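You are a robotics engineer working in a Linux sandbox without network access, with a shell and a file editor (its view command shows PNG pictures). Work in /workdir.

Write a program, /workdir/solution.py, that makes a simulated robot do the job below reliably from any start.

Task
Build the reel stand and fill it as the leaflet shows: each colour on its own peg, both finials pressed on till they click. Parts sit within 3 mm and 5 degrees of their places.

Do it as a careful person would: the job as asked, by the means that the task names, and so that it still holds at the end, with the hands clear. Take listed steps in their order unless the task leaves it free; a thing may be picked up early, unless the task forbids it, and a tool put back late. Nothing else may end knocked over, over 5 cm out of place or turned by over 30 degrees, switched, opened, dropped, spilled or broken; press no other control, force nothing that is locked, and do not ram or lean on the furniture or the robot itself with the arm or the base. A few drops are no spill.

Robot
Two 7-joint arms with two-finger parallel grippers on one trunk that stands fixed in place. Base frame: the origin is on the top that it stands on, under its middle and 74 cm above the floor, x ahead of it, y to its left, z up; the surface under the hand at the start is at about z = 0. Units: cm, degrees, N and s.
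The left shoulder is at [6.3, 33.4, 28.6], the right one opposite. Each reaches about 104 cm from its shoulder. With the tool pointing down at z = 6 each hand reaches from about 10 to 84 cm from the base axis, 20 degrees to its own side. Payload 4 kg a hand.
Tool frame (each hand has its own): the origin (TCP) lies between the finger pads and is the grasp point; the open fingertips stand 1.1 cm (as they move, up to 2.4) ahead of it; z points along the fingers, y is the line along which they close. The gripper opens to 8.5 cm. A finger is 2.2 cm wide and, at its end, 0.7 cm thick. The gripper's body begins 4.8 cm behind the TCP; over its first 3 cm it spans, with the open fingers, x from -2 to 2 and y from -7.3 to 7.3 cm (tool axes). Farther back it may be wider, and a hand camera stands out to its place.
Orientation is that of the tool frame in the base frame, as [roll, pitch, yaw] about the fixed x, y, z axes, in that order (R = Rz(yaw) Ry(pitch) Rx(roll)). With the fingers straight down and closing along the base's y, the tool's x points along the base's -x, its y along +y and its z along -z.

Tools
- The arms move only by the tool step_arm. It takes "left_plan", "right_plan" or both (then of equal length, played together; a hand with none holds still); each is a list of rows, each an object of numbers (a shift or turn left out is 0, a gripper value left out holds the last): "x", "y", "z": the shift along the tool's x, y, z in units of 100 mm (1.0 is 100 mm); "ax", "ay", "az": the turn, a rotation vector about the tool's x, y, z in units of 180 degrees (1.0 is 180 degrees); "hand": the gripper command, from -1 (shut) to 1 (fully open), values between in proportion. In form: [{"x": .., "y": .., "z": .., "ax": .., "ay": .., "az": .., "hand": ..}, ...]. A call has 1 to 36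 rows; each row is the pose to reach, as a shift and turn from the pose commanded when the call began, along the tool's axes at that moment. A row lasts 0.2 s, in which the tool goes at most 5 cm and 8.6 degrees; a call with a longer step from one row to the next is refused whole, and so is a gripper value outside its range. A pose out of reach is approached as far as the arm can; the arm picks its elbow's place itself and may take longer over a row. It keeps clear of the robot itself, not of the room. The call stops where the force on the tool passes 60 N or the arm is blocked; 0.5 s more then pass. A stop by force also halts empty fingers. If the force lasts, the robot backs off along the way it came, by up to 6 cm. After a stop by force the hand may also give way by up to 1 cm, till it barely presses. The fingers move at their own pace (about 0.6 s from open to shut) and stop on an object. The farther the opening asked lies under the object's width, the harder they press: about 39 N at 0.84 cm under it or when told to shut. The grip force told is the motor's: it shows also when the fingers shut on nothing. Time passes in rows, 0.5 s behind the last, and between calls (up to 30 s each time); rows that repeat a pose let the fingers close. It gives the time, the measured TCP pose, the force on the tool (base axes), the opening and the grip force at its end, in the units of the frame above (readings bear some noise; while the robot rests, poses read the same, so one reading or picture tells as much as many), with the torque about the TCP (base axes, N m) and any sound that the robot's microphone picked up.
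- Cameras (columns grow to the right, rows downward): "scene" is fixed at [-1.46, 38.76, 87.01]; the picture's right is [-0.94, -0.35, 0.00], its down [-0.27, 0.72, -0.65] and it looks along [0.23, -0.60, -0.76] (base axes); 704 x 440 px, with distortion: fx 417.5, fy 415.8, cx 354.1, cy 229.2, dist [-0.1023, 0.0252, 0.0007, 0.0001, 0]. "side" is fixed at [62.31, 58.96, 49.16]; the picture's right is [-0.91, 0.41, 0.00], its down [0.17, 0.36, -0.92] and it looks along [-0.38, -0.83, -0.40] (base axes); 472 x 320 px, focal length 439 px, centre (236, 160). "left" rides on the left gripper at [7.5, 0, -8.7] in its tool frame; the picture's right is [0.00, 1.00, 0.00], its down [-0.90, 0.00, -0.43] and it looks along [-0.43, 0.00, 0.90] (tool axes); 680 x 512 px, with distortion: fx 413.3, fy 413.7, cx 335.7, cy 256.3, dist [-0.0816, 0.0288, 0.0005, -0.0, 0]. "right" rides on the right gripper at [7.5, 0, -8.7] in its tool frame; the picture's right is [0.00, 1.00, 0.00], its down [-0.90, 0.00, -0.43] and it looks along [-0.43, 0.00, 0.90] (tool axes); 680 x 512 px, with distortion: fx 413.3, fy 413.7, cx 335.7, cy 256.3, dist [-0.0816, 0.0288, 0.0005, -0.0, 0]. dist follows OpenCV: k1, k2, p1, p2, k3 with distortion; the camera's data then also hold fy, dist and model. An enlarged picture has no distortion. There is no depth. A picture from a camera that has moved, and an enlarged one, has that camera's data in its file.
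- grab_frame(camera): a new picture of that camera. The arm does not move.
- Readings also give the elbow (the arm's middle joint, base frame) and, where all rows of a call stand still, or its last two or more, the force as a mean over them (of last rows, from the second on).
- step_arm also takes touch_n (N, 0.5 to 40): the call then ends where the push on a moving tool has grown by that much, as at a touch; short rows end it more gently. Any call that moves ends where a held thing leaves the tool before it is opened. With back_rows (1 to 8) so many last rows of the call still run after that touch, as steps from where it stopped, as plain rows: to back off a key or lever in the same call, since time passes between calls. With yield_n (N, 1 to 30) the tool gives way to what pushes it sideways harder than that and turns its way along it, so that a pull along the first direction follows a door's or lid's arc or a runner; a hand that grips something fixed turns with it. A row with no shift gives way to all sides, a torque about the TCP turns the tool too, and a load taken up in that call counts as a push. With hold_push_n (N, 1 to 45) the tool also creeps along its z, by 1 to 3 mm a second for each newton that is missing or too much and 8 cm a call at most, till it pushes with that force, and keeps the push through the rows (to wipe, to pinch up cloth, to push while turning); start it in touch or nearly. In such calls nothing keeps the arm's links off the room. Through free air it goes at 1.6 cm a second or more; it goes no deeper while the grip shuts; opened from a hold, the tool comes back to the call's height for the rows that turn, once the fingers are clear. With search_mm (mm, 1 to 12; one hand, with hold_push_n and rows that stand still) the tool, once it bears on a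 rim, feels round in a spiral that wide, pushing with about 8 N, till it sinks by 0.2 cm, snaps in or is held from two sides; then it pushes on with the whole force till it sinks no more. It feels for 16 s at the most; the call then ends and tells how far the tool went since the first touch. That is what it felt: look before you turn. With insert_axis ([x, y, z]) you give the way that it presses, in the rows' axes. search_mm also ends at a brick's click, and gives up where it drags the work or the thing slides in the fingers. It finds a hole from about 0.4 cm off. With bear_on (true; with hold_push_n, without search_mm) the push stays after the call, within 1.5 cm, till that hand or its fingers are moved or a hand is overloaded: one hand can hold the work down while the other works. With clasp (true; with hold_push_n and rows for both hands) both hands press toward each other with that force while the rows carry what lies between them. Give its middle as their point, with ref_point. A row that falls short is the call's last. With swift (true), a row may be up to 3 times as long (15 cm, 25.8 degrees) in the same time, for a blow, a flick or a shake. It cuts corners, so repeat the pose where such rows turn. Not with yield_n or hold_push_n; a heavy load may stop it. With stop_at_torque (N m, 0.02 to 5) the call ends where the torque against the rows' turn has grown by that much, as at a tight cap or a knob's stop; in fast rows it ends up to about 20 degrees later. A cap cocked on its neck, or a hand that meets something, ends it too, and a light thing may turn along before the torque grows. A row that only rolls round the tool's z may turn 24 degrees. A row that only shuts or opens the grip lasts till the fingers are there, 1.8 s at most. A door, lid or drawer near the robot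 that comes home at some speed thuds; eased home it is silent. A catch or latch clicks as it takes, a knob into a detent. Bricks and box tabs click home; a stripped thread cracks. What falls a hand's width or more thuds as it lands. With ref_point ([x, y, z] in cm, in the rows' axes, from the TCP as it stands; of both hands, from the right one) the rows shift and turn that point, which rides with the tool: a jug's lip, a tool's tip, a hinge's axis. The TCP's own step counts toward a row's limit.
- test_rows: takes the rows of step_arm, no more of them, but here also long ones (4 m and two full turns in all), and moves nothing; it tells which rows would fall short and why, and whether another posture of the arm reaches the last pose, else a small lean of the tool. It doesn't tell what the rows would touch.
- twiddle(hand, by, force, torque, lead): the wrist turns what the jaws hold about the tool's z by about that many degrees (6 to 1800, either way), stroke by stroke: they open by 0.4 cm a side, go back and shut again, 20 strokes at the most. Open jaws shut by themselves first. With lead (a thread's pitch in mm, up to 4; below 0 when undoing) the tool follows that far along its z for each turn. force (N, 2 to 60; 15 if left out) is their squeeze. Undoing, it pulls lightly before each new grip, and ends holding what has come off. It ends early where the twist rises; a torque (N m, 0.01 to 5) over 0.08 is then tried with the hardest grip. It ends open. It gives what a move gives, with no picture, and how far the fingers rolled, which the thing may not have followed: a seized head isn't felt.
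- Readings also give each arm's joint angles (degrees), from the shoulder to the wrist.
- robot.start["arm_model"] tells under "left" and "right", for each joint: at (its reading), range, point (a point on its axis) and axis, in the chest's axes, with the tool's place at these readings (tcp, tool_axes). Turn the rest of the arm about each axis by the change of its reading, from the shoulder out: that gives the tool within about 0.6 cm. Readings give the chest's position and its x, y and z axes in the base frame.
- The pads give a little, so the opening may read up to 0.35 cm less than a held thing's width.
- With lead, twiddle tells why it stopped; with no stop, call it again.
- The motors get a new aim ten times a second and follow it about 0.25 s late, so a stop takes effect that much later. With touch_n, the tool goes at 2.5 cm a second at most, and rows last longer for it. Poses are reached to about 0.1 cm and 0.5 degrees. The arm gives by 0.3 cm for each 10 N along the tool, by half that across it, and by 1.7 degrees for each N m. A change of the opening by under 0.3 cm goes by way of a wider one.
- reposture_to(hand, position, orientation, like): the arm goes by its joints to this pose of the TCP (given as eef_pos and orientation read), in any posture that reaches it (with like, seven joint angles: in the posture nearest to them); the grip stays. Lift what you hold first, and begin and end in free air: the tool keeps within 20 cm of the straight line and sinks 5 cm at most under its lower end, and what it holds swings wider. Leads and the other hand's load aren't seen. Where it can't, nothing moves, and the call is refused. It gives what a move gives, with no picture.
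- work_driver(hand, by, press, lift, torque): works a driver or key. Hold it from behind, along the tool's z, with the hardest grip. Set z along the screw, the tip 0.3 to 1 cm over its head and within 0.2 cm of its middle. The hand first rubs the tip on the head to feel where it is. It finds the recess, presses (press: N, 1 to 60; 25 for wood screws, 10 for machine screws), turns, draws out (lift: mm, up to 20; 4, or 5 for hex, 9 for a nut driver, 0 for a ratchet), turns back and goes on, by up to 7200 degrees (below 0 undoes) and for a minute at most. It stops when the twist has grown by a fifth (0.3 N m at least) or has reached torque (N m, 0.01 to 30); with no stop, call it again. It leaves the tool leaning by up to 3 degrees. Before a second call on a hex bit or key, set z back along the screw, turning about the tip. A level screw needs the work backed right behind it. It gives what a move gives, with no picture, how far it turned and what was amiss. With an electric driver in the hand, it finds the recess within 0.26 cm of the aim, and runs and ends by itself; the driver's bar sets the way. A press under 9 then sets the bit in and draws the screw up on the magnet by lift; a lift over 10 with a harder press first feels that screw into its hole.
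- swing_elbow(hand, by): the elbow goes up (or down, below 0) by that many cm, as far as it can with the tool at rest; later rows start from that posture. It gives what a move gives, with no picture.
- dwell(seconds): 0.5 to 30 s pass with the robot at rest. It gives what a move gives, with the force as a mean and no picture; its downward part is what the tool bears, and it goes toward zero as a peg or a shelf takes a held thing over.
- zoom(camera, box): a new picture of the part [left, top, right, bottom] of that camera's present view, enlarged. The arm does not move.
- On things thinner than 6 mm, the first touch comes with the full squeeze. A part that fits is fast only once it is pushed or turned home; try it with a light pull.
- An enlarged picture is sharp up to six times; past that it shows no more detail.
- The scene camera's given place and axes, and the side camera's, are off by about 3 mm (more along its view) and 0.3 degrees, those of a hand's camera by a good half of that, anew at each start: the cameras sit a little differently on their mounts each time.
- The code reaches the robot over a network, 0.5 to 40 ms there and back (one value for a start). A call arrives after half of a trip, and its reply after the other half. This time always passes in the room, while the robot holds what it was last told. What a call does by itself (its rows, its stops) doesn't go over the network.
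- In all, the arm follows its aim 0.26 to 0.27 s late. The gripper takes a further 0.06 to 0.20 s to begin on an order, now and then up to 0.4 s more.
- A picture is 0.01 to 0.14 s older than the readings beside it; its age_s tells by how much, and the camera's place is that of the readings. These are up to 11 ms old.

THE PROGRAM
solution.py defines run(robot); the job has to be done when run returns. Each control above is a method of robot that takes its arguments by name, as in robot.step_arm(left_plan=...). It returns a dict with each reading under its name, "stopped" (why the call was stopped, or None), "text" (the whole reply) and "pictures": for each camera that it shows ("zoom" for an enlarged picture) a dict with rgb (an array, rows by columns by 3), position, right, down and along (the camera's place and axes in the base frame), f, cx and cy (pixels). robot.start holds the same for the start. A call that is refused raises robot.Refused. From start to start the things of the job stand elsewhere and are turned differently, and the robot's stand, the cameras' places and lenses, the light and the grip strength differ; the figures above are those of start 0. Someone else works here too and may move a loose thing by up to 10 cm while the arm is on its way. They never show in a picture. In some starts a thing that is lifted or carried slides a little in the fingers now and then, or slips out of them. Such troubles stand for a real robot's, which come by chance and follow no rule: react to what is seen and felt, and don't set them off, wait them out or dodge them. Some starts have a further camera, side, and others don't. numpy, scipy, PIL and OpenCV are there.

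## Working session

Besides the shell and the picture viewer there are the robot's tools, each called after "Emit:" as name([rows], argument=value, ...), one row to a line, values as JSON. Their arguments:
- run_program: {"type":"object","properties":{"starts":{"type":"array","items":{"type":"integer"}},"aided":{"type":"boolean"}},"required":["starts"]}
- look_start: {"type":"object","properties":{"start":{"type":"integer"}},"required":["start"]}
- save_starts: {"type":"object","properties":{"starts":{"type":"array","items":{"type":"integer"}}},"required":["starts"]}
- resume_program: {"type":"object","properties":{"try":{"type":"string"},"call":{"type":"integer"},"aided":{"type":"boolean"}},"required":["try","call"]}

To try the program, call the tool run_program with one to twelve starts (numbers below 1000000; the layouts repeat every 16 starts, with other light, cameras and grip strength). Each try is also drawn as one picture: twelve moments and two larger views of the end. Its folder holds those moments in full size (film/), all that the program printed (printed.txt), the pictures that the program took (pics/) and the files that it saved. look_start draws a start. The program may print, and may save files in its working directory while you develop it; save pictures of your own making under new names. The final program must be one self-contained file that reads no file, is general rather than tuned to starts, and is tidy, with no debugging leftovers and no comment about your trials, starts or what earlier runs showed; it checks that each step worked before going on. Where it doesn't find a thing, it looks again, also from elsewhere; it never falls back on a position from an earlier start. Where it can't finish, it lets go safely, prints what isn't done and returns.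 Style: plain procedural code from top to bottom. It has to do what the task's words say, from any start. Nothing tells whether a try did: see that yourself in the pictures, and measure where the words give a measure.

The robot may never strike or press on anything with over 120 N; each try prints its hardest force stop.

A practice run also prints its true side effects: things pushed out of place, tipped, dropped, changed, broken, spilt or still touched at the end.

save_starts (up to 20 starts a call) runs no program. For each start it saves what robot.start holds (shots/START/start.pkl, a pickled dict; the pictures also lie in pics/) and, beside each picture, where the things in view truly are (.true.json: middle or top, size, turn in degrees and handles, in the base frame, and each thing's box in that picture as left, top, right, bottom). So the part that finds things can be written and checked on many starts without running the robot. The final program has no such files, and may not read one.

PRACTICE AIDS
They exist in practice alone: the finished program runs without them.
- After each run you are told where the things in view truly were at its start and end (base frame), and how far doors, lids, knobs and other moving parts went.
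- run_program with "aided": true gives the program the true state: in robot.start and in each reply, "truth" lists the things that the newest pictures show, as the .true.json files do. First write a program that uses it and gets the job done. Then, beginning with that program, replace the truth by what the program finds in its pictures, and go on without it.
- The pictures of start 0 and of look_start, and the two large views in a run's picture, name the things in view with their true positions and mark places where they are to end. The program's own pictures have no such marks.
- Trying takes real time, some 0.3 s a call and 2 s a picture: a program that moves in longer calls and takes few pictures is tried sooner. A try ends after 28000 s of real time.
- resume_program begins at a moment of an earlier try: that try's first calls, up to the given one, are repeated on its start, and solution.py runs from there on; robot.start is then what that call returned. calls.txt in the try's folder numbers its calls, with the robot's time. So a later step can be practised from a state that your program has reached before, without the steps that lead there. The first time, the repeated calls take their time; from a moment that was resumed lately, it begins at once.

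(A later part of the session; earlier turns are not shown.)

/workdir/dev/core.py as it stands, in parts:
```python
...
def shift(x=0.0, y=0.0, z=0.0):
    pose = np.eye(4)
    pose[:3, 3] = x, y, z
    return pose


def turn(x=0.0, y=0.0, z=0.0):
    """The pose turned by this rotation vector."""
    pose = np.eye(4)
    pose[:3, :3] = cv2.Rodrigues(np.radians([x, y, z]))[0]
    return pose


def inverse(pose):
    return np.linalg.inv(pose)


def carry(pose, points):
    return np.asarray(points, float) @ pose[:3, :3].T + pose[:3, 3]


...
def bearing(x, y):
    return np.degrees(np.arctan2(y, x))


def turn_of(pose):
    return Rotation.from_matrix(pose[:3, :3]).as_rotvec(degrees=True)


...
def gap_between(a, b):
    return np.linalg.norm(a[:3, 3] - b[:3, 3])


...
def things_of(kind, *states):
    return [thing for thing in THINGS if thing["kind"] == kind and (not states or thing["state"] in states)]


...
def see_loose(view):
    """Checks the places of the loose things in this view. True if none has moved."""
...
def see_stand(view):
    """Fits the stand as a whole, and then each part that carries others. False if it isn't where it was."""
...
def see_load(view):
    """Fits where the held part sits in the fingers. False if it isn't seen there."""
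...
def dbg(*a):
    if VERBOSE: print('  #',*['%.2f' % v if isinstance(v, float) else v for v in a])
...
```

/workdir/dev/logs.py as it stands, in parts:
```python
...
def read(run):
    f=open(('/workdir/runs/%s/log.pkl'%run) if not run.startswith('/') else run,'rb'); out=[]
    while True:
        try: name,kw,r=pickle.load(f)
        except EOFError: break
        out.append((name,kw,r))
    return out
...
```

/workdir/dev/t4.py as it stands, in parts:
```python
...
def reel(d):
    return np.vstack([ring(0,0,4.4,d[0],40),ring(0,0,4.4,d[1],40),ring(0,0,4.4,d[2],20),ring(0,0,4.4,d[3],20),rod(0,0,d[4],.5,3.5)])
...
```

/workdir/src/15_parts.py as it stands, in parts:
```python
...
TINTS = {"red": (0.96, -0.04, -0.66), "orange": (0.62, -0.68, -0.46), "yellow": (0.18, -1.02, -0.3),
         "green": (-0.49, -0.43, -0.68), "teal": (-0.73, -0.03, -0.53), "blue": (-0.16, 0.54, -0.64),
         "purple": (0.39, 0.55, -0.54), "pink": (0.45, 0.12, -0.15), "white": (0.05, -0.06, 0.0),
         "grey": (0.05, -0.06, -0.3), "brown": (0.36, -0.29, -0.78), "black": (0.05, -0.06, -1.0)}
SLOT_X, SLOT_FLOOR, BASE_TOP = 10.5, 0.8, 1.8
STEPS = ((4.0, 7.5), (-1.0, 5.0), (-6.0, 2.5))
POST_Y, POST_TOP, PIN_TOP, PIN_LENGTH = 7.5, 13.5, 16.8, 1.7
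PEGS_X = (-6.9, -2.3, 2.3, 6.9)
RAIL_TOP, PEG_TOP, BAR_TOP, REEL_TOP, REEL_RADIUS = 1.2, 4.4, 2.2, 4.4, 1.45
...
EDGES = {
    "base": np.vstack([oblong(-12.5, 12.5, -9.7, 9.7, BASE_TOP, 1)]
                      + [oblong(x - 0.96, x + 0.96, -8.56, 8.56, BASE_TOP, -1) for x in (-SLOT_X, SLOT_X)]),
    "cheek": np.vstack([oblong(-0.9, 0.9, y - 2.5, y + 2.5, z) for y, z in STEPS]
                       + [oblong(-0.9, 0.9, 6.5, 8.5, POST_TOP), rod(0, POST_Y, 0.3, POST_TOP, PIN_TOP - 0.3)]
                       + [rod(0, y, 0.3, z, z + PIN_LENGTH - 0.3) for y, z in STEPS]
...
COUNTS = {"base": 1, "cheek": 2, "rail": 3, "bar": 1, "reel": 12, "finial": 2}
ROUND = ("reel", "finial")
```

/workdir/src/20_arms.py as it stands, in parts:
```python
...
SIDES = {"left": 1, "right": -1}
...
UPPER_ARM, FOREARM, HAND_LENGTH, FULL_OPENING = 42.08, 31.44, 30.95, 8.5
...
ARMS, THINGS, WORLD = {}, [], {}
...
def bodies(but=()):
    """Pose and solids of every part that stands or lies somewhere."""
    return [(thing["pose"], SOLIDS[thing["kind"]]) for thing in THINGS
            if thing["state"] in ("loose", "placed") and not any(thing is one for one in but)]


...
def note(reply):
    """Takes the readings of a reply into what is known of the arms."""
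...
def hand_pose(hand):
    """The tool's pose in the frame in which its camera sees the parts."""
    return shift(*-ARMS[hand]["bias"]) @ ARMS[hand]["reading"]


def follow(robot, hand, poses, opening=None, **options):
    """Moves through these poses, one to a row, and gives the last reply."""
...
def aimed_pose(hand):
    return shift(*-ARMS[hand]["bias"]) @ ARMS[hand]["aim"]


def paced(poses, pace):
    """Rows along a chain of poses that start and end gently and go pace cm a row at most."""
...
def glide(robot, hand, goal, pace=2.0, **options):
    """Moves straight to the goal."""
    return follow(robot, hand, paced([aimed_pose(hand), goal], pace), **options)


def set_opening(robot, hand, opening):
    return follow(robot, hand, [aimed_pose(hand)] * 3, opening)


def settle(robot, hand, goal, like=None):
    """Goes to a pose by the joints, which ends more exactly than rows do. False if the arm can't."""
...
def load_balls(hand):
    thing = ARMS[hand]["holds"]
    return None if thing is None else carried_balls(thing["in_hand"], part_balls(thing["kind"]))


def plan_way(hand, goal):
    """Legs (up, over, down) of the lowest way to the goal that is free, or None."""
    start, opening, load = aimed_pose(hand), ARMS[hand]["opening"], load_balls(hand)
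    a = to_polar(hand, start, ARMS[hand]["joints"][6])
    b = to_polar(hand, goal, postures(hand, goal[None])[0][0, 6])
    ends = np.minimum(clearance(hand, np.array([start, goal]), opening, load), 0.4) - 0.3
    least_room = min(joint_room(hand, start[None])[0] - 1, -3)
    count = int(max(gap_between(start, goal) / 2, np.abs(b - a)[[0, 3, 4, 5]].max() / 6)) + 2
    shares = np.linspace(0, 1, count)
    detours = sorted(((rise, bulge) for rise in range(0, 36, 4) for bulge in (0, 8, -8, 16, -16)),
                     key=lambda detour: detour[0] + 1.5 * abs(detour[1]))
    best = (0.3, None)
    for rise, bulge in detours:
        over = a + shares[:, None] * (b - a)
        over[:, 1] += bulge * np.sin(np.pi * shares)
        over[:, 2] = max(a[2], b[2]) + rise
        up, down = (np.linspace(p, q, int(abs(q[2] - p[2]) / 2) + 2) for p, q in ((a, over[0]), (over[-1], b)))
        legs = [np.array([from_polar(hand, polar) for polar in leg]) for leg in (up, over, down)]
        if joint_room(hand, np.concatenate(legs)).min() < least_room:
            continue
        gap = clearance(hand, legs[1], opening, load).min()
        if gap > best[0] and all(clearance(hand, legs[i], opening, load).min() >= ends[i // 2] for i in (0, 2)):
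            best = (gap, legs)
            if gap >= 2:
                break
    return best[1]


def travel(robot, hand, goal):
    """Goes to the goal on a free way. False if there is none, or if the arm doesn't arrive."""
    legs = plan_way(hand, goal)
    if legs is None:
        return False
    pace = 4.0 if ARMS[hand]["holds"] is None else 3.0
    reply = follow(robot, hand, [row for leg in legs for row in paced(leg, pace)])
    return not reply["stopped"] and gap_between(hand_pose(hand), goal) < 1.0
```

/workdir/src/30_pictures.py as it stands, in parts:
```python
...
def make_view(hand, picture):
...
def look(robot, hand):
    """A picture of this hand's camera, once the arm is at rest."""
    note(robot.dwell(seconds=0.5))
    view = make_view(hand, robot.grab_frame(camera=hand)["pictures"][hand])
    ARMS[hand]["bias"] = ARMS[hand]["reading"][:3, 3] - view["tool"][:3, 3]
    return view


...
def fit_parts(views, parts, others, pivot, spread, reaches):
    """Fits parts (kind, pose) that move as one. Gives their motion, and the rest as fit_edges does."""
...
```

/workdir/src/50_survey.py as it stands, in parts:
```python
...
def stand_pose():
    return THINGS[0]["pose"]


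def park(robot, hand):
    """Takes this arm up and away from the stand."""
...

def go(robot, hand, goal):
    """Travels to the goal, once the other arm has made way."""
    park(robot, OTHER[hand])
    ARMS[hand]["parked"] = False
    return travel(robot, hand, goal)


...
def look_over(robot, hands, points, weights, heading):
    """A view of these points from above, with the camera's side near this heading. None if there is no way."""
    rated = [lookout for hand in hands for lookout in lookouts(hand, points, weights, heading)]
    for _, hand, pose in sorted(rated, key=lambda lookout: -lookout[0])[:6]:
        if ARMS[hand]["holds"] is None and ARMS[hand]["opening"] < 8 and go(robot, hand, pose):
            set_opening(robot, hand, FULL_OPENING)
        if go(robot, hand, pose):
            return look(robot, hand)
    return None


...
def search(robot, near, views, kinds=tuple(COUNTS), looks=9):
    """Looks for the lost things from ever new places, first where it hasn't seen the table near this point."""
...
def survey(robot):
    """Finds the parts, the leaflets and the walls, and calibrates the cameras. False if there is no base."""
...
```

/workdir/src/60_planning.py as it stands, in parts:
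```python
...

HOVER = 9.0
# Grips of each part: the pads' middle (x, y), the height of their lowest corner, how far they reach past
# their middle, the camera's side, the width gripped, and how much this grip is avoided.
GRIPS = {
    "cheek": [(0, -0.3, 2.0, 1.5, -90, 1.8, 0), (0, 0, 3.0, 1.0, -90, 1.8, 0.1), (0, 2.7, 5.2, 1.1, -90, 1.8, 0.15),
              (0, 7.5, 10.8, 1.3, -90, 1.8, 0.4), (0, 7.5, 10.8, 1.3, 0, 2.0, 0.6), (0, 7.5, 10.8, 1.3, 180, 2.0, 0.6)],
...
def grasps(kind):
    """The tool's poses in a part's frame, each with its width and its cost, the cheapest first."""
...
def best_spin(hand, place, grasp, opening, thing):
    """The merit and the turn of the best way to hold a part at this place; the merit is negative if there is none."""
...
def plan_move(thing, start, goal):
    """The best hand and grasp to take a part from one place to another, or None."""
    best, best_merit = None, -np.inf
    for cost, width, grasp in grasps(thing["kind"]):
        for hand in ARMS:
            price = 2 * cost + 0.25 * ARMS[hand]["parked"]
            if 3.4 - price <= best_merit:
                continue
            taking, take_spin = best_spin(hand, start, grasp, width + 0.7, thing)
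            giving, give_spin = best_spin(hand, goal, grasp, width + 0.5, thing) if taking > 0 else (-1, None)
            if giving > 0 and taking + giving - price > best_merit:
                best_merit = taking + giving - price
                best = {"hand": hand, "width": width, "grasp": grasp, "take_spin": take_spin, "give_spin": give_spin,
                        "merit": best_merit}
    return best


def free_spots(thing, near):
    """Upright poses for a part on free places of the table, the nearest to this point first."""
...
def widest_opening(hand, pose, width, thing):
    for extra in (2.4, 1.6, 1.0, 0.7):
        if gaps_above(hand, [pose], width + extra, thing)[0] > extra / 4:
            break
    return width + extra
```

```bash
cd /workdir
cat > src/70_handling.py <<'EOF'
# ------------------------------------------------------------------------------------------ taking and placing


def rise(robot, hand, height, pace=2.0):
    return glide(robot, hand, shift(z=height) @ aimed_pose(hand), pace)


def still_held(hand):
    """Whether the fingers are still on the part. If not, it counts as lost from here on."""
    arm = ARMS[hand]
    if arm["holds"] is not None and arm["opening"] < 1.0:
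        thing, arm["holds"] = arm["holds"], None
        pose = hand_pose(hand) @ thing["in_hand"]
        thing.update(state="lost", pose=shift(*pose[:2, 3]) @ turn(z=bearing(*pose[:2, 0])))
        print(f"A {thing['kind']} has slipped out of the fingers.")
    return arm["holds"] is not None


def take(robot, thing, plan):
    """Looks at a part from close by, grips it and lifts it. False if the plan has to be made anew."""
    hand, width, arm = plan["hand"], plan["width"], ARMS[plan["hand"]]
    grasp, planned = plan["take_spin"] @ plan["grasp"], thing["pose"]
    if not go(robot, hand, shift(z=HOVER) @ planned @ grasp, width + 2.4):
        thing["failed"].append(plan["key"])
        return False
    steady = see_loose(look(robot, hand))
    if not steady or thing["state"] != "loose" or gap_between(thing["pose"], planned) > 0.6:
        return False
    pose = thing["pose"] @ grasp
    set_opening(robot, hand, widest_opening(hand, pose, width, thing))
    if glide(robot, hand, pose, 1.0, touch_n=6)["stopped"] or gap_between(hand_pose(hand), pose) > 0.5:
        thing["failed"].append(plan["key"])
    else:
        settle(robot, hand, pose)
        set_opening(robot, hand, 0)
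        if -0.6 < arm["opening"] - width < 0.2:
            thing.update(state="held", in_hand=inverse(hand_pose(hand)) @ thing["pose"] @ plan["take_spin"])
            arm["holds"] = thing
        else:
            set_opening(robot, hand, max(arm["opening"], width) + 0.8)
    glide(robot, hand, shift(z=HOVER) @ pose)
    return still_held(hand)


def release(robot, hand, width, state):
    """Lets the held part go where it stands, and lifts the hand off it."""
    arm = ARMS[hand]
    thing, arm["holds"] = arm["holds"], None
    thing.update(state=state, pose=hand_pose(hand) @ thing["in_hand"])
    set_opening(robot, hand, min(widest_opening(hand, hand_pose(hand), width, thing), width + 1.6))
    rise(robot, hand, HOVER)


def set_down(robot, plan, spot):
    """Stands the held part on a free spot of the table."""
    hand, thing = plan["hand"], ARMS[plan["hand"]]["holds"]
    spot = spot @ plan["give_spin"]
    if not go(robot, hand, shift(z=HOVER) @ spot @ inverse(thing["in_hand"])) or not still_held(hand):
        return
    see_load(look(robot, hand))
    glide(robot, hand, shift(z=2) @ spot @ inverse(thing["in_hand"]))
    glide(robot, hand, shift(z=-0.6) @ spot @ inverse(thing["in_hand"]), 0.3, touch_n=3)
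    if still_held(hand):
        release(robot, hand, plan["width"], "loose")
        thing.update(pose=spot, failed=[])
        see_loose(look(robot, hand))


def seat_pose(step):
    """Where a step's part belongs, by where the parts that carry it were last seen."""
    places = [under["thing"]["pose"] @ inverse(under["seat"]) @ step["seat"] for under in step["on"]]
    left, right = carry(places[0], [-SLOT_X, 0, 0]), carry(places[-1], [SLOT_X, 0, 0])
    return shift(*(left + right) / 2) @ turn(z=bearing(*(right - left)[:2]))


def over_seat(step, plan, height):
    """The tool's pose that holds the part this high over its seat."""
    return shift(z=height) @ seat_pose(step) @ plan["give_spin"] @ inverse(ARMS[plan["hand"]]["holds"]["in_hand"])


def height_left(step, plan):
    return hand_pose(plan["hand"])[2, 3] - over_seat(step, plan, 0)[2, 3]


def sight_in(robot, hand):
    """Measures the stand and the held part in one picture."""
    view = look(robot, hand)
    return still_held(hand) and see_load(view) and see_stand(view) and see_load(view)


def insert(robot, step, plan):
    """Carries the held part over its seat and lowers it home."""
    hand, entry = plan["hand"], ENTRIES[step["kind"]]
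    if not go(robot, hand, over_seat(step, plan, HOVER)):
        return False
    for attempt in range(4):
        if not sight_in(robot, hand):
            return False
        glide(robot, hand, over_seat(step, plan, entry + 1.0))
        settle(robot, hand, over_seat(step, plan, entry + 0.6))
        if not sight_in(robot, hand):
            return False
        settle(robot, hand, over_seat(step, plan, entry + 0.15))
        settle(robot, hand, over_seat(step, plan, entry - 0.2))
        dbg("entry", (hand_pose(hand) - over_seat(step, plan, entry - 0.2))[:3, 3], turn_of(hand_pose(hand) @ inverse(over_seat(step, plan, 0))))
        glide(robot, hand, over_seat(step, plan, -0.4), 0.3, touch_n=7)
        if not still_held(hand):
            return False
        dbg("left", height_left(step, plan))
        if height_left(step, plan) > entry - 0.35:
            push(robot, hand, 10, search_mm=3)
            dbg("searched", height_left(step, plan))
        if step["kind"] == "finial" or 0.2 < height_left(step, plan) < entry - 0.35:
            push(robot, hand, 30 if step["kind"] == "finial" else 15)
            dbg("pushed", height_left(step, plan))
        if not still_held(hand):
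            return False
        if height_left(step, plan) < 0.25:
            return True
        rise(robot, hand, HOVER - height_left(step, plan), 1.0)
    return False


def push(robot, hand, force, **options):
    """Bears straight down with this force."""
    pose = aimed_pose(hand)
    reply = follow(robot, hand, [pose] * 8, hold_push_n=force, insert_axis=(-pose[2, :3]).tolist(), **options)
    ARMS[hand]["aim"] = ARMS[hand]["reading"]
    return reply


def seated(view, step):
    """Whether the view shows the step's part home on its seat."""
    thing, pose = step["thing"], seat_pose(step)
    spread = (0.05, 0.05, 0.5, 0, 0, 0) if step["kind"] in ROUND else (0.05, 0.05, 0.5, 1.5, 1.5, 0.3)
    motion, doubt, share, count = fit_parts([view], [(step["kind"], pose)], bodies([thing]), pose, spread, (0.5, 0.25, 0.1))
    points = carry(pose, EDGES[step["kind"]][:, :3])
    off = np.linalg.norm(carry(motion, points) - points, axis=1).max()
    dbg("seated", step["name"], (motion @ pose - pose)[:3, 3], turn_of(motion), float(off), doubt[2], float(share), count)
    return share > 0.5 and off < 0.3
EOF
cat > src/80_begin.py <<'EOF'
# ------------------------------------------------------------------------------------------ the job


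def begin(reply):
    """Sets up what is known before the first move."""
    THINGS[:] = [{"kind": kind, "state": "lost", "pose": shift(30), "tint": None, "failed": []}
                 for kind, count in COUNTS.items() for _ in range(count)]
    for hand in SIDES:
        ARMS[hand] = {"bias": np.zeros(3), "offset": np.zeros(3), "mount": np.eye(4), "holds": None, "parked": False}
    note(reply)
    for arm in ARMS.values():
        arm["aim"] = arm["reading"]
    WORLD.update(leaflets=[], walls=[], unknown=[], first={hand: make_view(hand, reply["pictures"][hand]) for hand in SIDES})


def leaflet_steps():
    """The leaflet's steps in their order, each with its seat in the stand's frame and the steps that it rests on."""
    def step(name, kind, seat, on):
        return {"name": name, "kind": kind, "seat": seat, "on": on, "thing": None}

    base = dict(step("base", "base", np.eye(4), []), thing=THINGS[0])
    cheeks = [step(f"{side} cheek", "cheek", shift(-sign * SLOT_X, 0, SLOT_FLOOR), [base]) for side, sign in SIDES.items()]
    rails = [step(f"{row} rail", "rail", shift(0, y, SLOT_FLOOR + z), cheeks)
             for row, (y, z) in zip(("top", "middle", "bottom"), STEPS)]
    reels = [step(f"{colour} reel", "reel", rails[i // 4]["seat"] @ shift(PEGS_X[i % 4], 0, RAIL_TOP), [rails[i // 4]])
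             for i, colour in enumerate(TINTS)]
    bar = step("top bar", "bar", shift(0, POST_Y, SLOT_FLOOR + POST_TOP), cheeks)
    finials = [step(f"{side} finial", "finial", cheek["seat"] @ shift(0, POST_Y, POST_TOP + BAR_TOP), [cheek])
               for side, cheek in zip(SIDES, cheeks)]
    return cheeks + rails[::-1] + reels + [bar] + finials


def candidates(step):
    """The loose parts that can serve for a step."""
    if step["kind"] != "reel":
        return things_of(step["kind"], "loose")
    reels = [reel for reel in things_of("reel") if reel["tint"] is not None]
    costs = np.array([[((reel["tint"] - tint) ** 2).sum() for reel in reels] for tint in TINTS.values()])
    return [reels[j] for i, j in zip(*linear_sum_assignment(costs))
            if step["name"].startswith(list(TINTS)[i]) and reels[j]["state"] == "loose"]


def choose(step, goal):
    """The part that is best taken to this goal, and the plan for it (None if it needs a new grip on the way)."""
    plans = [(thing, plan_move(thing, thing["pose"], goal)) for thing in candidates(step)]
    return max(plans, key=lambda pair: -99 if pair[1] is None else pair[1]["merit"], default=(None, None))


def choose_front(steps):
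    """The base is the same both ways round: its front is the side toward the robot, unless that cramps the arms."""
    options = []
    for pose in (stand_pose(), stand_pose() @ turn(z=180)):
        before = [dict(thing) for thing in THINGS]
        merit = 2 * pose[0, 1]
        for step in steps:
            thing, plan = choose(step, pose @ step["seat"])
            merit += -3 if plan is None else plan["merit"]
            if thing is not None:
                thing.update(state="placed", pose=pose @ step["seat"])
        for thing, saved in zip(THINGS, before):
            thing.update(saved)
        options.append((merit, pose))
    THINGS[0].update(state="placed", pose=max(options, key=lambda option: option[0])[1])


def plan_stopover(thing, goal):
    """A spot on the table from which the part can be taken to its goal, and the plan to bring it there."""
    best = (-np.inf, None, None)
    for spot in free_spots(thing, (thing["pose"][:3, 3] + goal[:3, 3]) / 2 * [1, 1, 0])[:250:5]:
        plans = [plan_move(thing, thing["pose"], spot), plan_move(thing, spot, goal)]
        if None not in plans and plans[0]["merit"] + plans[1]["merit"] > best[0] + 0.2:
            best = (plans[0]["merit"] + plans[1]["merit"], spot, plans[0])
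    return best[1:]


def put_away(robot, plan):
    """Stands whatever the hand still holds on the nearest free spot."""
    hand = plan["hand"]
    thing = ARMS[hand]["holds"]
    for spot in free_spots(thing, hand_pose(hand)[:3, 3] * [1, 1, 0]) if still_held(hand) else []:
        merit, spin = best_spin(hand, spot, inverse(thing["in_hand"]), plan["width"] + 1.6, thing)
        if merit > 1:
            set_down(robot, dict(plan, give_spin=spin), spot)
        if not still_held(hand):
            return


def do_step(robot, step):
    """Puts a step's part on its seat. True once it is seen there."""
    for _ in range(8):
        for thing in THINGS:
            if thing["state"] == "lost":
                search(robot, thing["pose"][:3, 3], [], [thing["kind"]], 4)
        thing, plan = choose(step, seat_pose(step))
        if thing is None:
            return False
        spot = None
        if plan is None:
            spot, plan = plan_stopover(thing, seat_pose(step))
        if plan is None:
            return False
        dbg("STEP", step["name"], plan["hand"], plan["key"], thing["pose"][:2, 3], None if spot is None else spot[:2, 3])
        if not take(robot, thing, plan):
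            continue
        if spot is not None:
            set_down(robot, plan, spot)
        elif insert(robot, step, plan):
            release(robot, plan["hand"], plan["width"], "placed")
            step["thing"], thing["pose"] = thing, seat_pose(step)
            view = look(robot, plan["hand"])
            if see_stand(view) and seated(view, step):
                return True
            print("not seated", step["name"])
            return True
        put_away(robot, plan)
    return False


def run(robot):
    begin(robot.start)
    steps = leaflet_steps()
    if survey(robot):
        choose_front(steps)
        while steps and do_step(robot, steps[0]):
            steps.pop(0)
    for hand in ARMS:
        park(robot, hand)
    print("Not done: " + ", ".join(step["name"] for step in steps) if steps else "The reel stand is built and filled.")
EOF
python3 - <<'EOF'
p='/workdir/src/60_planning.py'; s=open(p).read()
s=s.replace('HOVER = 9.0\n','''HOVER = 9.0
# How far over its seat each part first meets what it goes onto.
ENTRIES = {"cheek": BASE_TOP - SLOT_FLOOR, "rail": PIN_LENGTH, "reel": PEG_TOP - RAIL_TOP, "bar": PIN_TOP - POST_TOP,
           "finial": PIN_TOP - POST_TOP - BAR_TOP}
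''')
s=s.replace('for cost, width, grasp in grasps(thing["kind"]):','for number, (cost, width, grasp) in enumerate(grasps(thing["kind"])):')
s=s.replace('0.25 * ARMS[hand]["parked"]','0.5 * ARMS[hand]["parked"]')
s=s.replace('if 3.4 - price <= best_merit:','if 3.4 - price <= best_merit or (hand, number) in thing["failed"]:')
s=s.replace('"merit": best_merit}','"merit": best_merit, "key": (hand, number)}')
open(p,'w').write(s)
p='/workdir/src/50_survey.py'; s=open(p).read()
s=s.replace('def go(robot, hand, goal):','def go(robot, hand, goal, opening=None):').replace('return travel(robot, hand, goal)','return travel(robot, hand, goal, opening)')
s=s.replace('''        if ARMS[hand]["holds"] is None and ARMS[hand]["opening"] < 8 and go(robot, hand, pose):
            set_opening(robot, hand, FULL_OPENING)
        if go(robot, hand, pose):''','''        if go(robot, hand, pose, FULL_OPENING if ARMS[hand]["holds"] is None else None):''')
open(p,'w').write(s)
p='/workdir/src/20_arms.py'; s=open(p).read()
s=s.replace('def plan_way(hand, goal):','def plan_way(hand, goal, opening):').replace('start, opening, load = aimed_pose(hand), ARMS[hand]["opening"], load_balls(hand)','start, load = aimed_pose(hand), load_balls(hand)')
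s=s.replace('def travel(robot, hand, goal):','def travel(robot, hand, goal, opening=None):').replace('legs = plan_way(hand, goal)','legs = plan_way(hand, goal, max(ARMS[hand]["opening"], opening or 0))')
s=s.replace('for row in paced(leg, pace)])','for row in paced(leg, pace)], opening)')
open(p,'w').write(s)
EOF
python3 dev/build.py; cat dev/mock.py
```

```text
import sys; sys.path.insert(0,'/workdir/dev')
import core, pickle, json, numpy as np
from core import *
np.set_printoptions(precision=2,suppress=True,linewidth=200)
class Mock:
    class Refused(Exception): pass
    def __init__(s,n):
        s.start=pickle.load(open(f'/workdir/shots/{n}/start.pkl','rb'))
        s.start['truth']=json.load(open(f'/workdir/shots/{n}/pics/000_scene.true.json'))['things']
        s.r=dict(s.start); s.T={}
        for h in SIDES:
            T=shift(*s.r[h+'_eef_pos']);T[:3,:3]=Rotation.from_euler('xyz',s.r[h+'_orientation'],degrees=True).as_matrix();s.T[h]=T
    def set(s,h,T):
        s.T[h]=T;q,e,w=postures(h,T[None]);s.r=dict(s.r)
        assert abs(q[0,6]-s.r[h+'_joint angles'][6])<100,('q7 jump',q,s.r[h+'_joint angles'])
        s.r.update({h+'_eef_pos':list(T[:3,3]),h+'_orientation':list(Rotation.from_matrix(T[:3,:3]).as_euler('xyz',degrees=True)),h+'_joint angles':list(q[0]),h+'_elbow':list(e[0])})
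    def step_arm(s,**kw):
        for h in SIDES:
            T0=s.T[h]
            for r in kw.get(h+'_plan',[]):
                T=T0@shift(r['x']*10,r['y']*10,r['z']*10)@turn(r['ax']*180,r['ay']*180,r['az']*180)
                assert gap_between(T,s.T[h])<5 and np.linalg.norm(turn_of(inverse(T)@s.T[h]))<8.6
                s.set(h,T); s.r['time']+=.2
                if 'hand' in r: s.r[h+'_grip_width']=(r['hand']+1)*4.25
        return s.r
    def dwell(s,**k): return s.r
    def grab_frame(s,camera):
        C=s.T[camera]@MOUNT
        return {'pictures':{camera:dict(s.start['pictures'][camera],position=C[:3,3],right=C[:3,0],down=C[:3,1],along=C[:3,2])}}
if __name__=='__main__':
    exec(open(sys.argv[1]).read(),core.__dict__)
    for n in range(16):
        m=Mock(n);core.run(m);print(n,round(m.r['time']))
```

Emit:
run_program(starts=[0], aided=true)

```text
start 0: the program ran to its end; ended at 606 s after 338 calls; force stops 0; side effects: none; picture: runs/011_start0/film.png
truly, at the start (base frame, cm): reel stand base middle [26.8, -25.7, 0.9], turned 168.0 degrees; stepped cheek middle [30.9, -41.3, 8.4], turned -94.0 degrees; stepped cheek middle [23.5, -50.5, 8.4], turned -87.0 degrees; peg rail middle [38.9, -7.5, 2.2], turned 1.0 degrees; peg rail middle [29.5, -0.3, 2.2], turned -5.0 degrees; peg rail middle [32.9, 13.0, 2.2], turned -163.0 degrees; white thread reel middle [6.1, -56.4, 2.2], turned 30.0 degrees; grey thread reel middle [44.0, -50.8, 2.2], turned 35.0 degrees; brown thread reel middle [36.3, -65.6, 2.2], turned -59.0 degrees; black thread reel middle [36.9, -59.2, 2.2], turned -106.0 degrees; teal thread reel middle [50.8, -58.8, 2.2], turned -6.0 degrees; blue thread reel middle [45.3, -42.9, 2.2], turned 86.0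 degrees; purple thread reel middle [27.3, -61.2, 2.2], turned 65.0 degrees; pink thread reel middle [13.6, -42.6, 2.2], turned -99.0 degrees; red thread reel middle [19.4, -57.9, 2.2], turned 148.0 degrees; orange thread reel middle [51.9, -50.8, 2.2], turned 90.0 degrees
truly, at the end (base frame, cm): reel stand base middle [26.8, -25.7, 0.9], turned 167.0 degrees; stepped cheek middle [37.0, -28.0, 9.4], turned -13.0 degrees; stepped cheek middle [16.5, -23.4, 9.4], turned -13.0 degrees; peg rail middle [26.3, -8.2, 2.2], turned 0.0 degrees; peg rail middle [26.2, -49.6, 2.2], turned 0.0 degrees; peg rail middle [32.9, 13.0, 2.2], turned -163.0 degrees; white thread reel middle [6.1, -56.4, 2.2], turned 30.0 degrees; grey thread reel middle [44.0, -50.8, 2.2], turned 35.0 degrees; brown thread reel middle [36.3, -65.6, 2.2], turned -59.0 degrees; black thread reel middle [36.9, -59.2, 2.2], turned -106.0 degrees; teal thread reel middle [50.8, -58.8, 2.2], turned -6.0 degrees; blue thread reel middle [45.3, -42.9, 2.2], turned 86.0 degrees; purple thread reel middle [27.3, -61.2, 2.2], turned 65.0 degrees; pink thread reel middle [13.6, -42.6, 2.2], turned -99.0 degrees; red thread reel middle [19.4, -57.9, 2.2], turned 148.0 degrees; orange thread reel middle [51.9, -50.8, 2.2], turned 90.0 degrees
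not seated left cheek
A rail has slipped out of the fingers.
Not done: bottom rail, middle rail, top rail, red reel, orange reel, yellow reel, green reel, teal reel, blue reel, purple reel, pink reel, white reel, grey reel, brown reel, black reel, top bar, left finial, right finial
real 461 s, cpu 30 s
```

```bash
cd /workdir && cat > dev/tr.py <<'EOF'
"""tr.py run [from [to]] [-c] : compact trace"""
import sys,re
a=[x for x in sys.argv[1:] if not x.startswith('-')]; only='-c' in sys.argv; J='-j' in sys.argv
lo=int(a[1]) if len(a)>1 else 0; hi=int(a[2]) if len(a)>2 else 1e9; n=0
for l in open('/workdir/runs/%s/trace.txt'%a[0]):
    l=l.rstrip()
    m=re.match(r'(\d+) ',l)
    if m: n=int(m.group(1))
    if not lo<=n<=hi: continue
    if m and ('grab_frame' in l or '/look ' in l): continue
    if m and only and re.search(r'J\[[^\]]*\] *$',l): continue
    if not J: l=re.sub(r' J\[[^\]]*\]','',l)
    l=l.replace('/follow','').replace('do_step/','').replace(', ',' '); l=re.sub(r' +',' ',l).replace('[ ','[').replace(' ]',']')
    print((l if m else '%d'%n+l)[:260])
EOF
python3 dev/tr.py 011_start0 25 135 | grep -v found
```

```text
25 t77 set_opening/call r p[31.01 -50.21 13.08] F[0.1 0.6 0.2] w1.77 g39
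26 t80 glide/call r p[31.13 -50.23 22.07] F[0.4 -0.7 -1.2] w1.77 g39
27 t85 travel/call r p[18.28 -15.95 22.91] F[0.0 -0.2 -2.2] w1.77 g39
28 t86 sight_in/look/call r p[18.28 -15.94 22.94] F[0.2 0.0 -0.8] w1.77 g39
29 # load [0.06 -0.01 0.09] [-0.5 1.09 -0.21] [0.02 0. 0.02 0.04 0.19 0.05] 0.95 173
29 # stand [-0.16 -0.12 -0.15] -0.04 [0.01 0.01 0.02 0.05] 1.00 136
29 # load [-0.01 0. -0.15] [-0. -0.05 0.] [0.02 0. 0.03 0.04 0.2 0.05] 0.95 171
30 t88 glide/call r p[18.05 -16.13 15.97] F[0.4 -0.3 -1.2] w1.77 g39
31 t89 insert/settle/call r p[17.96 -16.24 15.54] F[0.1 0.8 -1.8] w1.77 g39
32 t90 sight_in/look/call r p[17.98 -16.23 15.55] F[-0.8 0.9 -1.2] w1.77 g39
33 # load [0.04 -0. 0.13] [0.02 0.21 0.02] [0.02 0. 0.02 0.03 0.16 0.04] 0.97 173
33 # stand [0.05 -0.01 -0.11] -0.06 [0.01 0.01 0.02 0.05] 1.00 72
33 # load [0. -0. -0.11] [-0. 0.02 -0.] [0.02 0. 0.02 0.03 0.16 0.04] 0.97 171
34 t91 insert/settle/call r p[18.12 -16.28 15.21] F[-0.3 0.7 -0.8] w1.77 g39
35 t92 insert/settle/call r p[18.04 -16.29 14.84] F[0.6 0.1 -1.5] w1.77 g40
35 # entry [-0.03 -0. 0.01] [-0.37 0.06 0.14]
36 t94 glide/call r p[18.09 -16.13 14.09] F[0.4 2.0 0.7] w1.77 g39 stopped in row 7 (right hand): the force on the tool changed by as much as was asked; the commanded pose now lies on the row's line as far along as the tool got ["stopped in row 7 (right hand):
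36 # left 0.06
37 t96 set_opening/call r p[18.05 -16.32 14.02] F[0.6 -0.3 -0.3] w3.38 g0
38 t98 glide/call r p[18.07 -16.24 22.97] F[-0.2 0.4 0.1] w3.38 g0
39 t99 look/call r p[18.07 -16.24 22.97] F[0.0 0.6 0.7] w3.38 g0
40 # stand [-0.02 0.01 -0.15] -0.06 [0. 0.01 0.01 0.03] 0.96 364
40 # seated left cheek [-0.07 -0.13 0.04] [-1.48 0.68 0.15] 0.35 0.04 0.95 216
40 # STEP right cheek right ('right' 1) [31. -41.36] None
41 t104 travel/call r p[31.0 -41.41 14.09] F[0.0 -0.2 -0.2] w4.21 g0
42 t105 take/look/call r p[31.0 -41.42 14.08] F[0.1 -0.9 0.5] w4.21 g0
44 t106 set_opening/call r p[31.0 -41.42 14.08] F[1.0 -0.7 0.6] w4.21 g0
45 t111 glide/call r p[30.98 -41.59 5.24] F[-0.2 1.3 -0.1] w4.21 g0
46 t112 take/settle/call r p[31.04 -41.38 5.33] F[-0.1 0.1 0.3] w4.21 g0
47 t113 set_opening/call r p[31.05 -41.39 5.33] F[-0.1 -0.8 0.1] w1.81 g39
48 t116 glide/call r p[31.08 -41.37 14.38] F[-0.6 -0.4 -1.0] w1.81 g39
49 t120 travel/call r p[37.12 -27.82 15.04] F[0.0 -0.2 -1.5] w1.81 g39
50 t121 sight_in/look/call r p[37.13 -27.83 15.1] F[-0.1 -0.8 -1.3] w1.81 g39
51 # load [0.02 -0.04 -0.05] [-0.33 -0.47 -0.24] [0.01 0.01 0.03 0.19 0.24 0.1] 0.91 135
51 # stand [-0.01 0.03 0.05] 0.13 [0.01 0. 0.01 0.03] 0.91 116
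51 # load [0.01 0. 0.09] [-0.05 0.31 -0.02] [0.01 0.01 0.03 0.19 0.26 0.1] 0.90 137
52 t123 glide/call r p[36.83 -27.85 8.13] F[0.2 -0.4 -1.6] w1.81 g39
53 t124 insert/settle/call r p[36.98 -27.89 7.78] F[0.1 0.7 -1.3] w1.81 g39
54 t125 sight_in/look/call r p[36.99 -27.88 7.8] F[1.1 -0.6 -1.8] w1.81 g39
55 # load [0.02 -0. 0.03] [0.07 0.47 -0.01] [0.01 0.01 0.03 0.19 0.23 0.1] 0.90 136
55 # stand [0.04 -0.03 0.05] -0.11 [0.01 0.01 0.01 0.08] 1.00 40
55 # load [-0.01 -0.01 0.02] [0.07 -0.2 0.05] [0.01 0.01 0.03 0.19 0.24 0.1] 0.92 136
56 t126 insert/settle/call r p[37.05 -27.86 7.38] F[0.0 -1.6 -2.4] w1.81 g38
57 t126 insert/settle/call r p[37.05 -27.86 7.04] F[0.2 -0.3 -1.6] w1.81 g39
57 # entry [-0. 0.02 0.01] [-0.12 -0.04 0.11]
58 t128 glide/call r p[37.0 -27.85 6.33] F[0.9 -0.4 0.6] w1.81 g39 stopped in row 6 (right hand): the force on the tool changed by as much as was asked; the commanded pose now lies on the row's line as far along as the tool got ["stopped in row 6 (right hand):
58 # left 0.10
59 t130 set_opening/call r p[37.0 -27.85 6.33] F[-0.9 -0.4 0.5] w3.38 g0
60 t132 glide/call r p[37.19 -27.96 15.3] F[-0.1 -0.4 0.3] w3.38 g0
61 t133 look/call r p[37.19 -27.96 15.27] F[0.4 -0.5 -0.2] w3.38 g0
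62 # stand [-0.06 0.03 0.11] -0.01 [0. 0. 0.01 0.02] 0.84 406
62 # seated right cheek [-0.04 -0.02 0.04] [-0.91 0.44 0.02] 0.27 0.01 0.91 275
62 # STEP bottom rail right ('right' 4) [29.63 -0.19] None
63 t140 travel/call r p[30.35 -0.28 11.87] F[0.1 0.6 -0.3] w6.01 g0
64 t141 take/look/call r p[30.34 -0.26 11.91] F[0.1 -0.2 -0.9] w6.01 g0
66 t142 set_opening/call r p[30.34 -0.26 11.9] F[0.3 -0.9 0.0] w6.01 g0
67 t146 glide/call r p[30.25 -0.32 3.0] F[0.2 0.8 -0.8] w6.01 g0
68 t147 take/settle/call r p[30.09 -0.28 2.75] F[-0.1 0.3 -0.3] w6.01 g0
69 t149 set_opening/call r p[30.09 -0.29 2.75] F[-0.8 0.3 0.2] w3.58 g38
70 t151 glide/call r p[30.14 -0.18 11.72] F[0.2 -0.2 -0.1] w3.58 g38
71 t159 travel/call r p[26.3 -31.55 15.6] F[0.0 0.2 -0.1] w3.58 g39
72 t160 travel/call r p[26.28 -31.57 15.14] F[-0.3 0.2 -0.9] w3.58 g38
73 t161 sight_in/look/call r p[26.29 -31.57 15.16] F[-0.2 -0.3 -1.0] w3.58 g39
74 # load [-0.01 -0.04 -0.] [-0.17 -0.26 0.02] [0.03 0. 0.02 0.07 0.05 0.04] 0.99 154
74 # stand [-0.44 -0.05 0.08] -0.54 [0.04 0.02 0.02 0.06] 0.73 197
74 # load [0.03 -0. 0.07] [-0. -0. 0.] [0.03 0. 0.02 0.07 0.05 0.04] 0.99 153
75 t163 glide/call r p[25.76 -31.74 8.77] F[0.0 -1.1 -0.4] w3.58 g39
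76 t164 insert/settle/call r p[25.74 -31.76 8.44] F[-0.1 0.2 -0.9] w3.58 g39
77 t165 sight_in/look/call r p[25.76 -31.75 8.46] F[0.3 0.3 -0.1] w3.58 g39
78 # load [-0.05 0. -0.06] [-0.03 0.03 0.] [0.03 0. 0.02 0.07 0.05 0.04] 0.99 154
78 # stand [0.34 0.01 -0.01] 1.06 [0.03 0.01 0.01 0.07] 0.76 96
78 # load [-0.01 -0. -0.01] [0. 0. 0.] [0.03 0. 0.02 0.07 0.05 0.04] 0.99 154
79 t166 insert/settle/call r p[26.2 -31.76 7.88] F[-0.1 0.5 -0.2] w3.58 g39
80 t166 insert/settle/call r p[26.2 -31.75 7.55] F[1.1 0.3 -1.4] w3.58 g38
80 # entry [-0.01 -0.06 0.01] [0.07 -0.08 -0.04]
81 t169 glide/call r p[26.24 -31.66 6.33] F[0.1 0.4 0.6] w3.58 g39 stopped in row 8 (right hand): the force on the tool changed by as much as was asked; the commanded pose now lies on the row's line as far along as the tool got ["stopped in row 8 (right hand):
81 # left 0.29
82 t171 push/call r p[26.25 -31.66 6.32] F[-0.2 -0.2 15.0] w3.58 g39
82 # pushed 0.28
83 t174 glide/call r p[26.25 -31.69 14.5] F[0.0 -0.4 -1.1] w3.58 g39
84 t175 sight_in/look/call r p[26.25 -31.7 14.54] F[-0.2 0.0 -0.7] w3.58 g39
85 # load [0.02 -0. 0.] [-0. -0.02 -0.02] [0.03 0. 0.02 0.07 0.05 0.04] 1.00 154
85 # stand [-0.38 -0.03 0.04] -1.23 [0.04 0.02 0.02 0.07] 0.68 197
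85 # load [0.02 0. 0.04] [-0. 0. 0.] [0.03 0. 0.02 0.07 0.05 0.04] 1.00 153
86 t177 glide/call r p[25.65 -31.74 8.24] F[0.2 -0.3 -0.2] w3.58 g38
87 t178 insert/settle/call r p[25.74 -31.69 8.39] F[-0.2 -1.0 -1.0] w3.58 g39
88 t179 sight_in/look/call r p[25.76 -31.69 8.42] F[0.1 0.2 -1.5] w3.58 g39
89 # load [-0.02 0. -0.04] [-0.03 0.02 0.01] [0.03 0. 0.02 0.07 0.06 0.04] 0.97 154
89 # stand [0.3 0.07 -0.06] 0.96 [0.03 0. 0.01 0.07] 0.82 96
89 # load [-0.02 -0. -0.05] [0. -0. -0.] [0.03 0. 0.02 0.07 0.06 0.04] 0.97 154
90 t180 insert/settle/call r p[26.17 -31.68 7.86] F[0.2 -0.4 -0.4] w3.58 g39
91 t180 insert/settle/call r p[26.14 -31.65 7.49] F[0.1 -0.7 -0.8] w3.58 g39
91 # entry [0.03 -0.02 -0.01] [0.15 0.02 -0.]
92 t182 glide/call r p[26.09 -31.59 6.33] F[0.7 -0.2 1.4] w3.58 g39 stopped in row 8 (right hand): the force on the tool changed by as much as was asked; the commanded pose now lies on the row's line as far along as the tool got ["stopped in row 8 (right hand)
92 # left 0.33
93 t185 push/call r p[26.1 -31.61 6.32] F[-0.2 0.4 15.3] w3.58 g39
93 # pushed 0.32
94 t188 glide/call r p[26.16 -31.69 14.59] F[-0.3 -0.1 -1.0] w3.58 g39
95 t189 sight_in/look/call r p[26.15 -31.7 14.59] F[0.3 -0.7 -0.4] w3.58 g39
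96 # load [0.03 -0. 0.05] [0.01 -0.03 -0.03] [0.03 0. 0.02 0.07 0.05 0.04] 1.00 154
96 # stand [-0.29 -0.08 0.1] -1.24 [0.04 0.02 0.02 0.08] 0.64 198
96 # load [0.04 0. 0.09] [0. 0. 0.] [0.03 0. 0.02 0.07 0.05 0.04] 1.00 154
97 t191 glide/call r p[25.75 -31.75 8.35] F[0.1 -0.2 -0.9] w3.58 g39
98 t191 insert/settle/call r p[25.74 -31.67 8.47] F[-0.2 1.2 -0.1] w3.58 g39
99 t192 sight_in/look/call r p[25.72 -31.66 8.46] F[0.2 -0.9 -0.9] w3.58 g38
100 # load [-0.04 0. -0.09] [-0.02 0.01 0.] [0.03 0. 0.02 0.07 0.06 0.04] 0.98 154
100 # stand [0.26 0.08 -0.05] 1.06 [0.03 0. 0.01 0.06] 0.85 93
100 # load [-0.02 -0. -0.05] [-0. 0. 0.] [0.03 0. 0.02 0.07 0.06 0.04] 0.98 154
101 t193 insert/settle/call r p[26.13 -31.63 7.87] F[0.6 -1.2 1.1] w3.58 g39
102 t194 insert/settle/call r p[26.11 -31.66 7.51] F[-1.0 0.0 -1.0] w3.58 g38
102 # entry [-0.01 -0.04 0.03] [-0.1 -0.23 -0.06]
103 t196 glide/call r p[26.05 -31.64 6.33] F[0.4 0.4 -0.5] w3.58 g38 stopped in row 8 (right hand): the force on the tool changed by as much as was asked; the commanded pose now lies on the row's line as far along as the tool got ["stopped in row 8 (right hand
103 # left 0.35
104 t198 push/call r p[26.04 -31.64 6.32] F[0.2 1.1 15.3] w3.58 g38
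104 # pushed 0.34
105 t202 glide/call r p[26.14 -31.62 14.51] F[0.2 -0.2 -0.6] w3.58 g39
106 t202 sight_in/look/call r p[26.13 -31.62 14.5] F[-0.6 0.7 -1.1] w3.58 g39
107 # load [0.02 -0. 0.05] [-0.02 -0.06 -0.03] [0.03 0. 0.02 0.07 0.05 0.04] 1.00 154
107 # stand [-0.25 -0.1 0.08] -1.12 [0.04 0.02 0.02 0.08] 0.63 191
107 # load [0.03 0. 0.07] [-0. -0. 0.] [0.03 0. 0.02 0.07 0.05 0.04] 1.00 153
108 t204 glide/call r p[25.84 -31.6 8.36] F[-0.4 0.4 -1.4] w3.58 g39
109 t205 insert/settle/call r p[25.76 -31.77 8.39] F[0.2 0.2 -0.7] w3.58 g39
110 t206 sight_in/look/call r p[25.77 -31.76 8.38] F[-0.2 -0.6 0.2] w3.58 g39
111 # load [-0.04 0. -0.07] [-0.04 0.02 0.01] [0.03 0. 0.02 0.07 0.06 0.04] 0.98 153
111 # stand [0.26 0.1 -0.05] 1.06 [0.02 0. 0.01 0.06] 0.81 95
111 # load [-0.02 -0. -0.05] [-0. 0. 0.] [0.03 0. 0.02 0.07 0.06 0.04] 0.98 153
112 t207 insert/settle/call r p[26.08 -31.61 7.83] F[-0.6 -0.6 -0.2] w3.58 g39
113 t208 insert/settle/call r p[26.1 -31.64 7.49] F[0.9 -0.8 -0.4] w3.58 g39
113 # entry [-0.02 0.01 0.02] [0.07 -0.11 0.06]
114 t210 glide/call r p[26.09 -31.6 6.34] F[0.8 -1.3 0.3] w3.58 g39 stopped in row 8 (right hand): the force on the tool changed by as much as was asked; the commanded pose now lies on the row's line as far along as the tool got ["stopped in row 8 (right hand)
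114 # left 0.37
115 t212 push/call r p[26.1 -31.6 6.33] F[-0.1 -0.5 12.1] w3.58 g38
115 # pushed 0.36
116 t215 glide/call r p[26.09 -31.62 14.49] F[-0.6 -0.8 0.4] w3.58 g38
117 t219 travel/call r p[26.82 -49.58 11.16] F[-0.2 -1.0 -0.3] w3.58 g38
118 t220 set_down/look/call r p[26.83 -49.59 11.17] F[-0.3 -0.2 -0.7] w3.58 g39
119 # load [0.04 0. 0.04] [-0.06 -0.09 -0.05] [0.03 0. 0.02 0.07 0.06 0.04] 0.94 152
120 t222 glide/call r p[26.67 -49.6 4.23] F[-0.9 -0.3 0.1] w3.58 g38
121 t224 glide/call r p[26.75 -49.57 2.75] F[0.1 0.9 0.0] w3.58 g38 stopped in row 9 (right hand): the force on the tool changed by as much as was asked; the commanded pose now lies on the row's line as far along as the tool got ["stopped in row 9 (right hand)
122 t226 set_opening/call r p[26.78 -49.67 2.75] F[0.4 0.0 -0.4] w5.20 g0
123 t228 glide/call r p[26.73 -49.77 11.84] F[-0.6 0.7 0.8] w5.20 g0
124 t229 set_down/look/call r p[26.72 -49.78 11.81] F[0.0 0.0 0.5] w5.20 g0
125 # STEP bottom rail right ('right' 4) [38.77 -7.53] None
126 t236 travel/call r p[39.46 -7.53 11.88] F[0.2 -0.1 0.1] w6.01 g0
127 t237 take/look/call r p[39.45 -7.54 11.93] F[-0.2 -0.5 0.1] w6.01 g0
129 t238 set_opening/call r p[39.45 -7.55 11.92] F[-1.0 0.7 0.6] w6.01 g0
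130 t242 glide/call r p[39.37 -7.48 2.91] F[0.6 -0.2 1.2] w6.01 g0
131 t243 take/settle/call r p[39.49 -7.44 2.75] F[0.0 0.1 0.2] w6.01 g0
132 t245 set_opening/call r p[39.54 -7.41 2.76] F[-0.6 -0.9 0.3] w3.61 g39
133 t247 glide/call r p[39.53 -7.55 11.87] F[-1.1 -1.0 -0.4] w3.61 g38
134 t255 travel/call r p[26.17 -31.61 15.13] F[-0.3 -0.6 0.1] w3.61 g39
135 t256 sight_in/look/call r p[26.17 -31.61 15.09] F[-0.2 -0.4 -0.2] w3.61 g39
```

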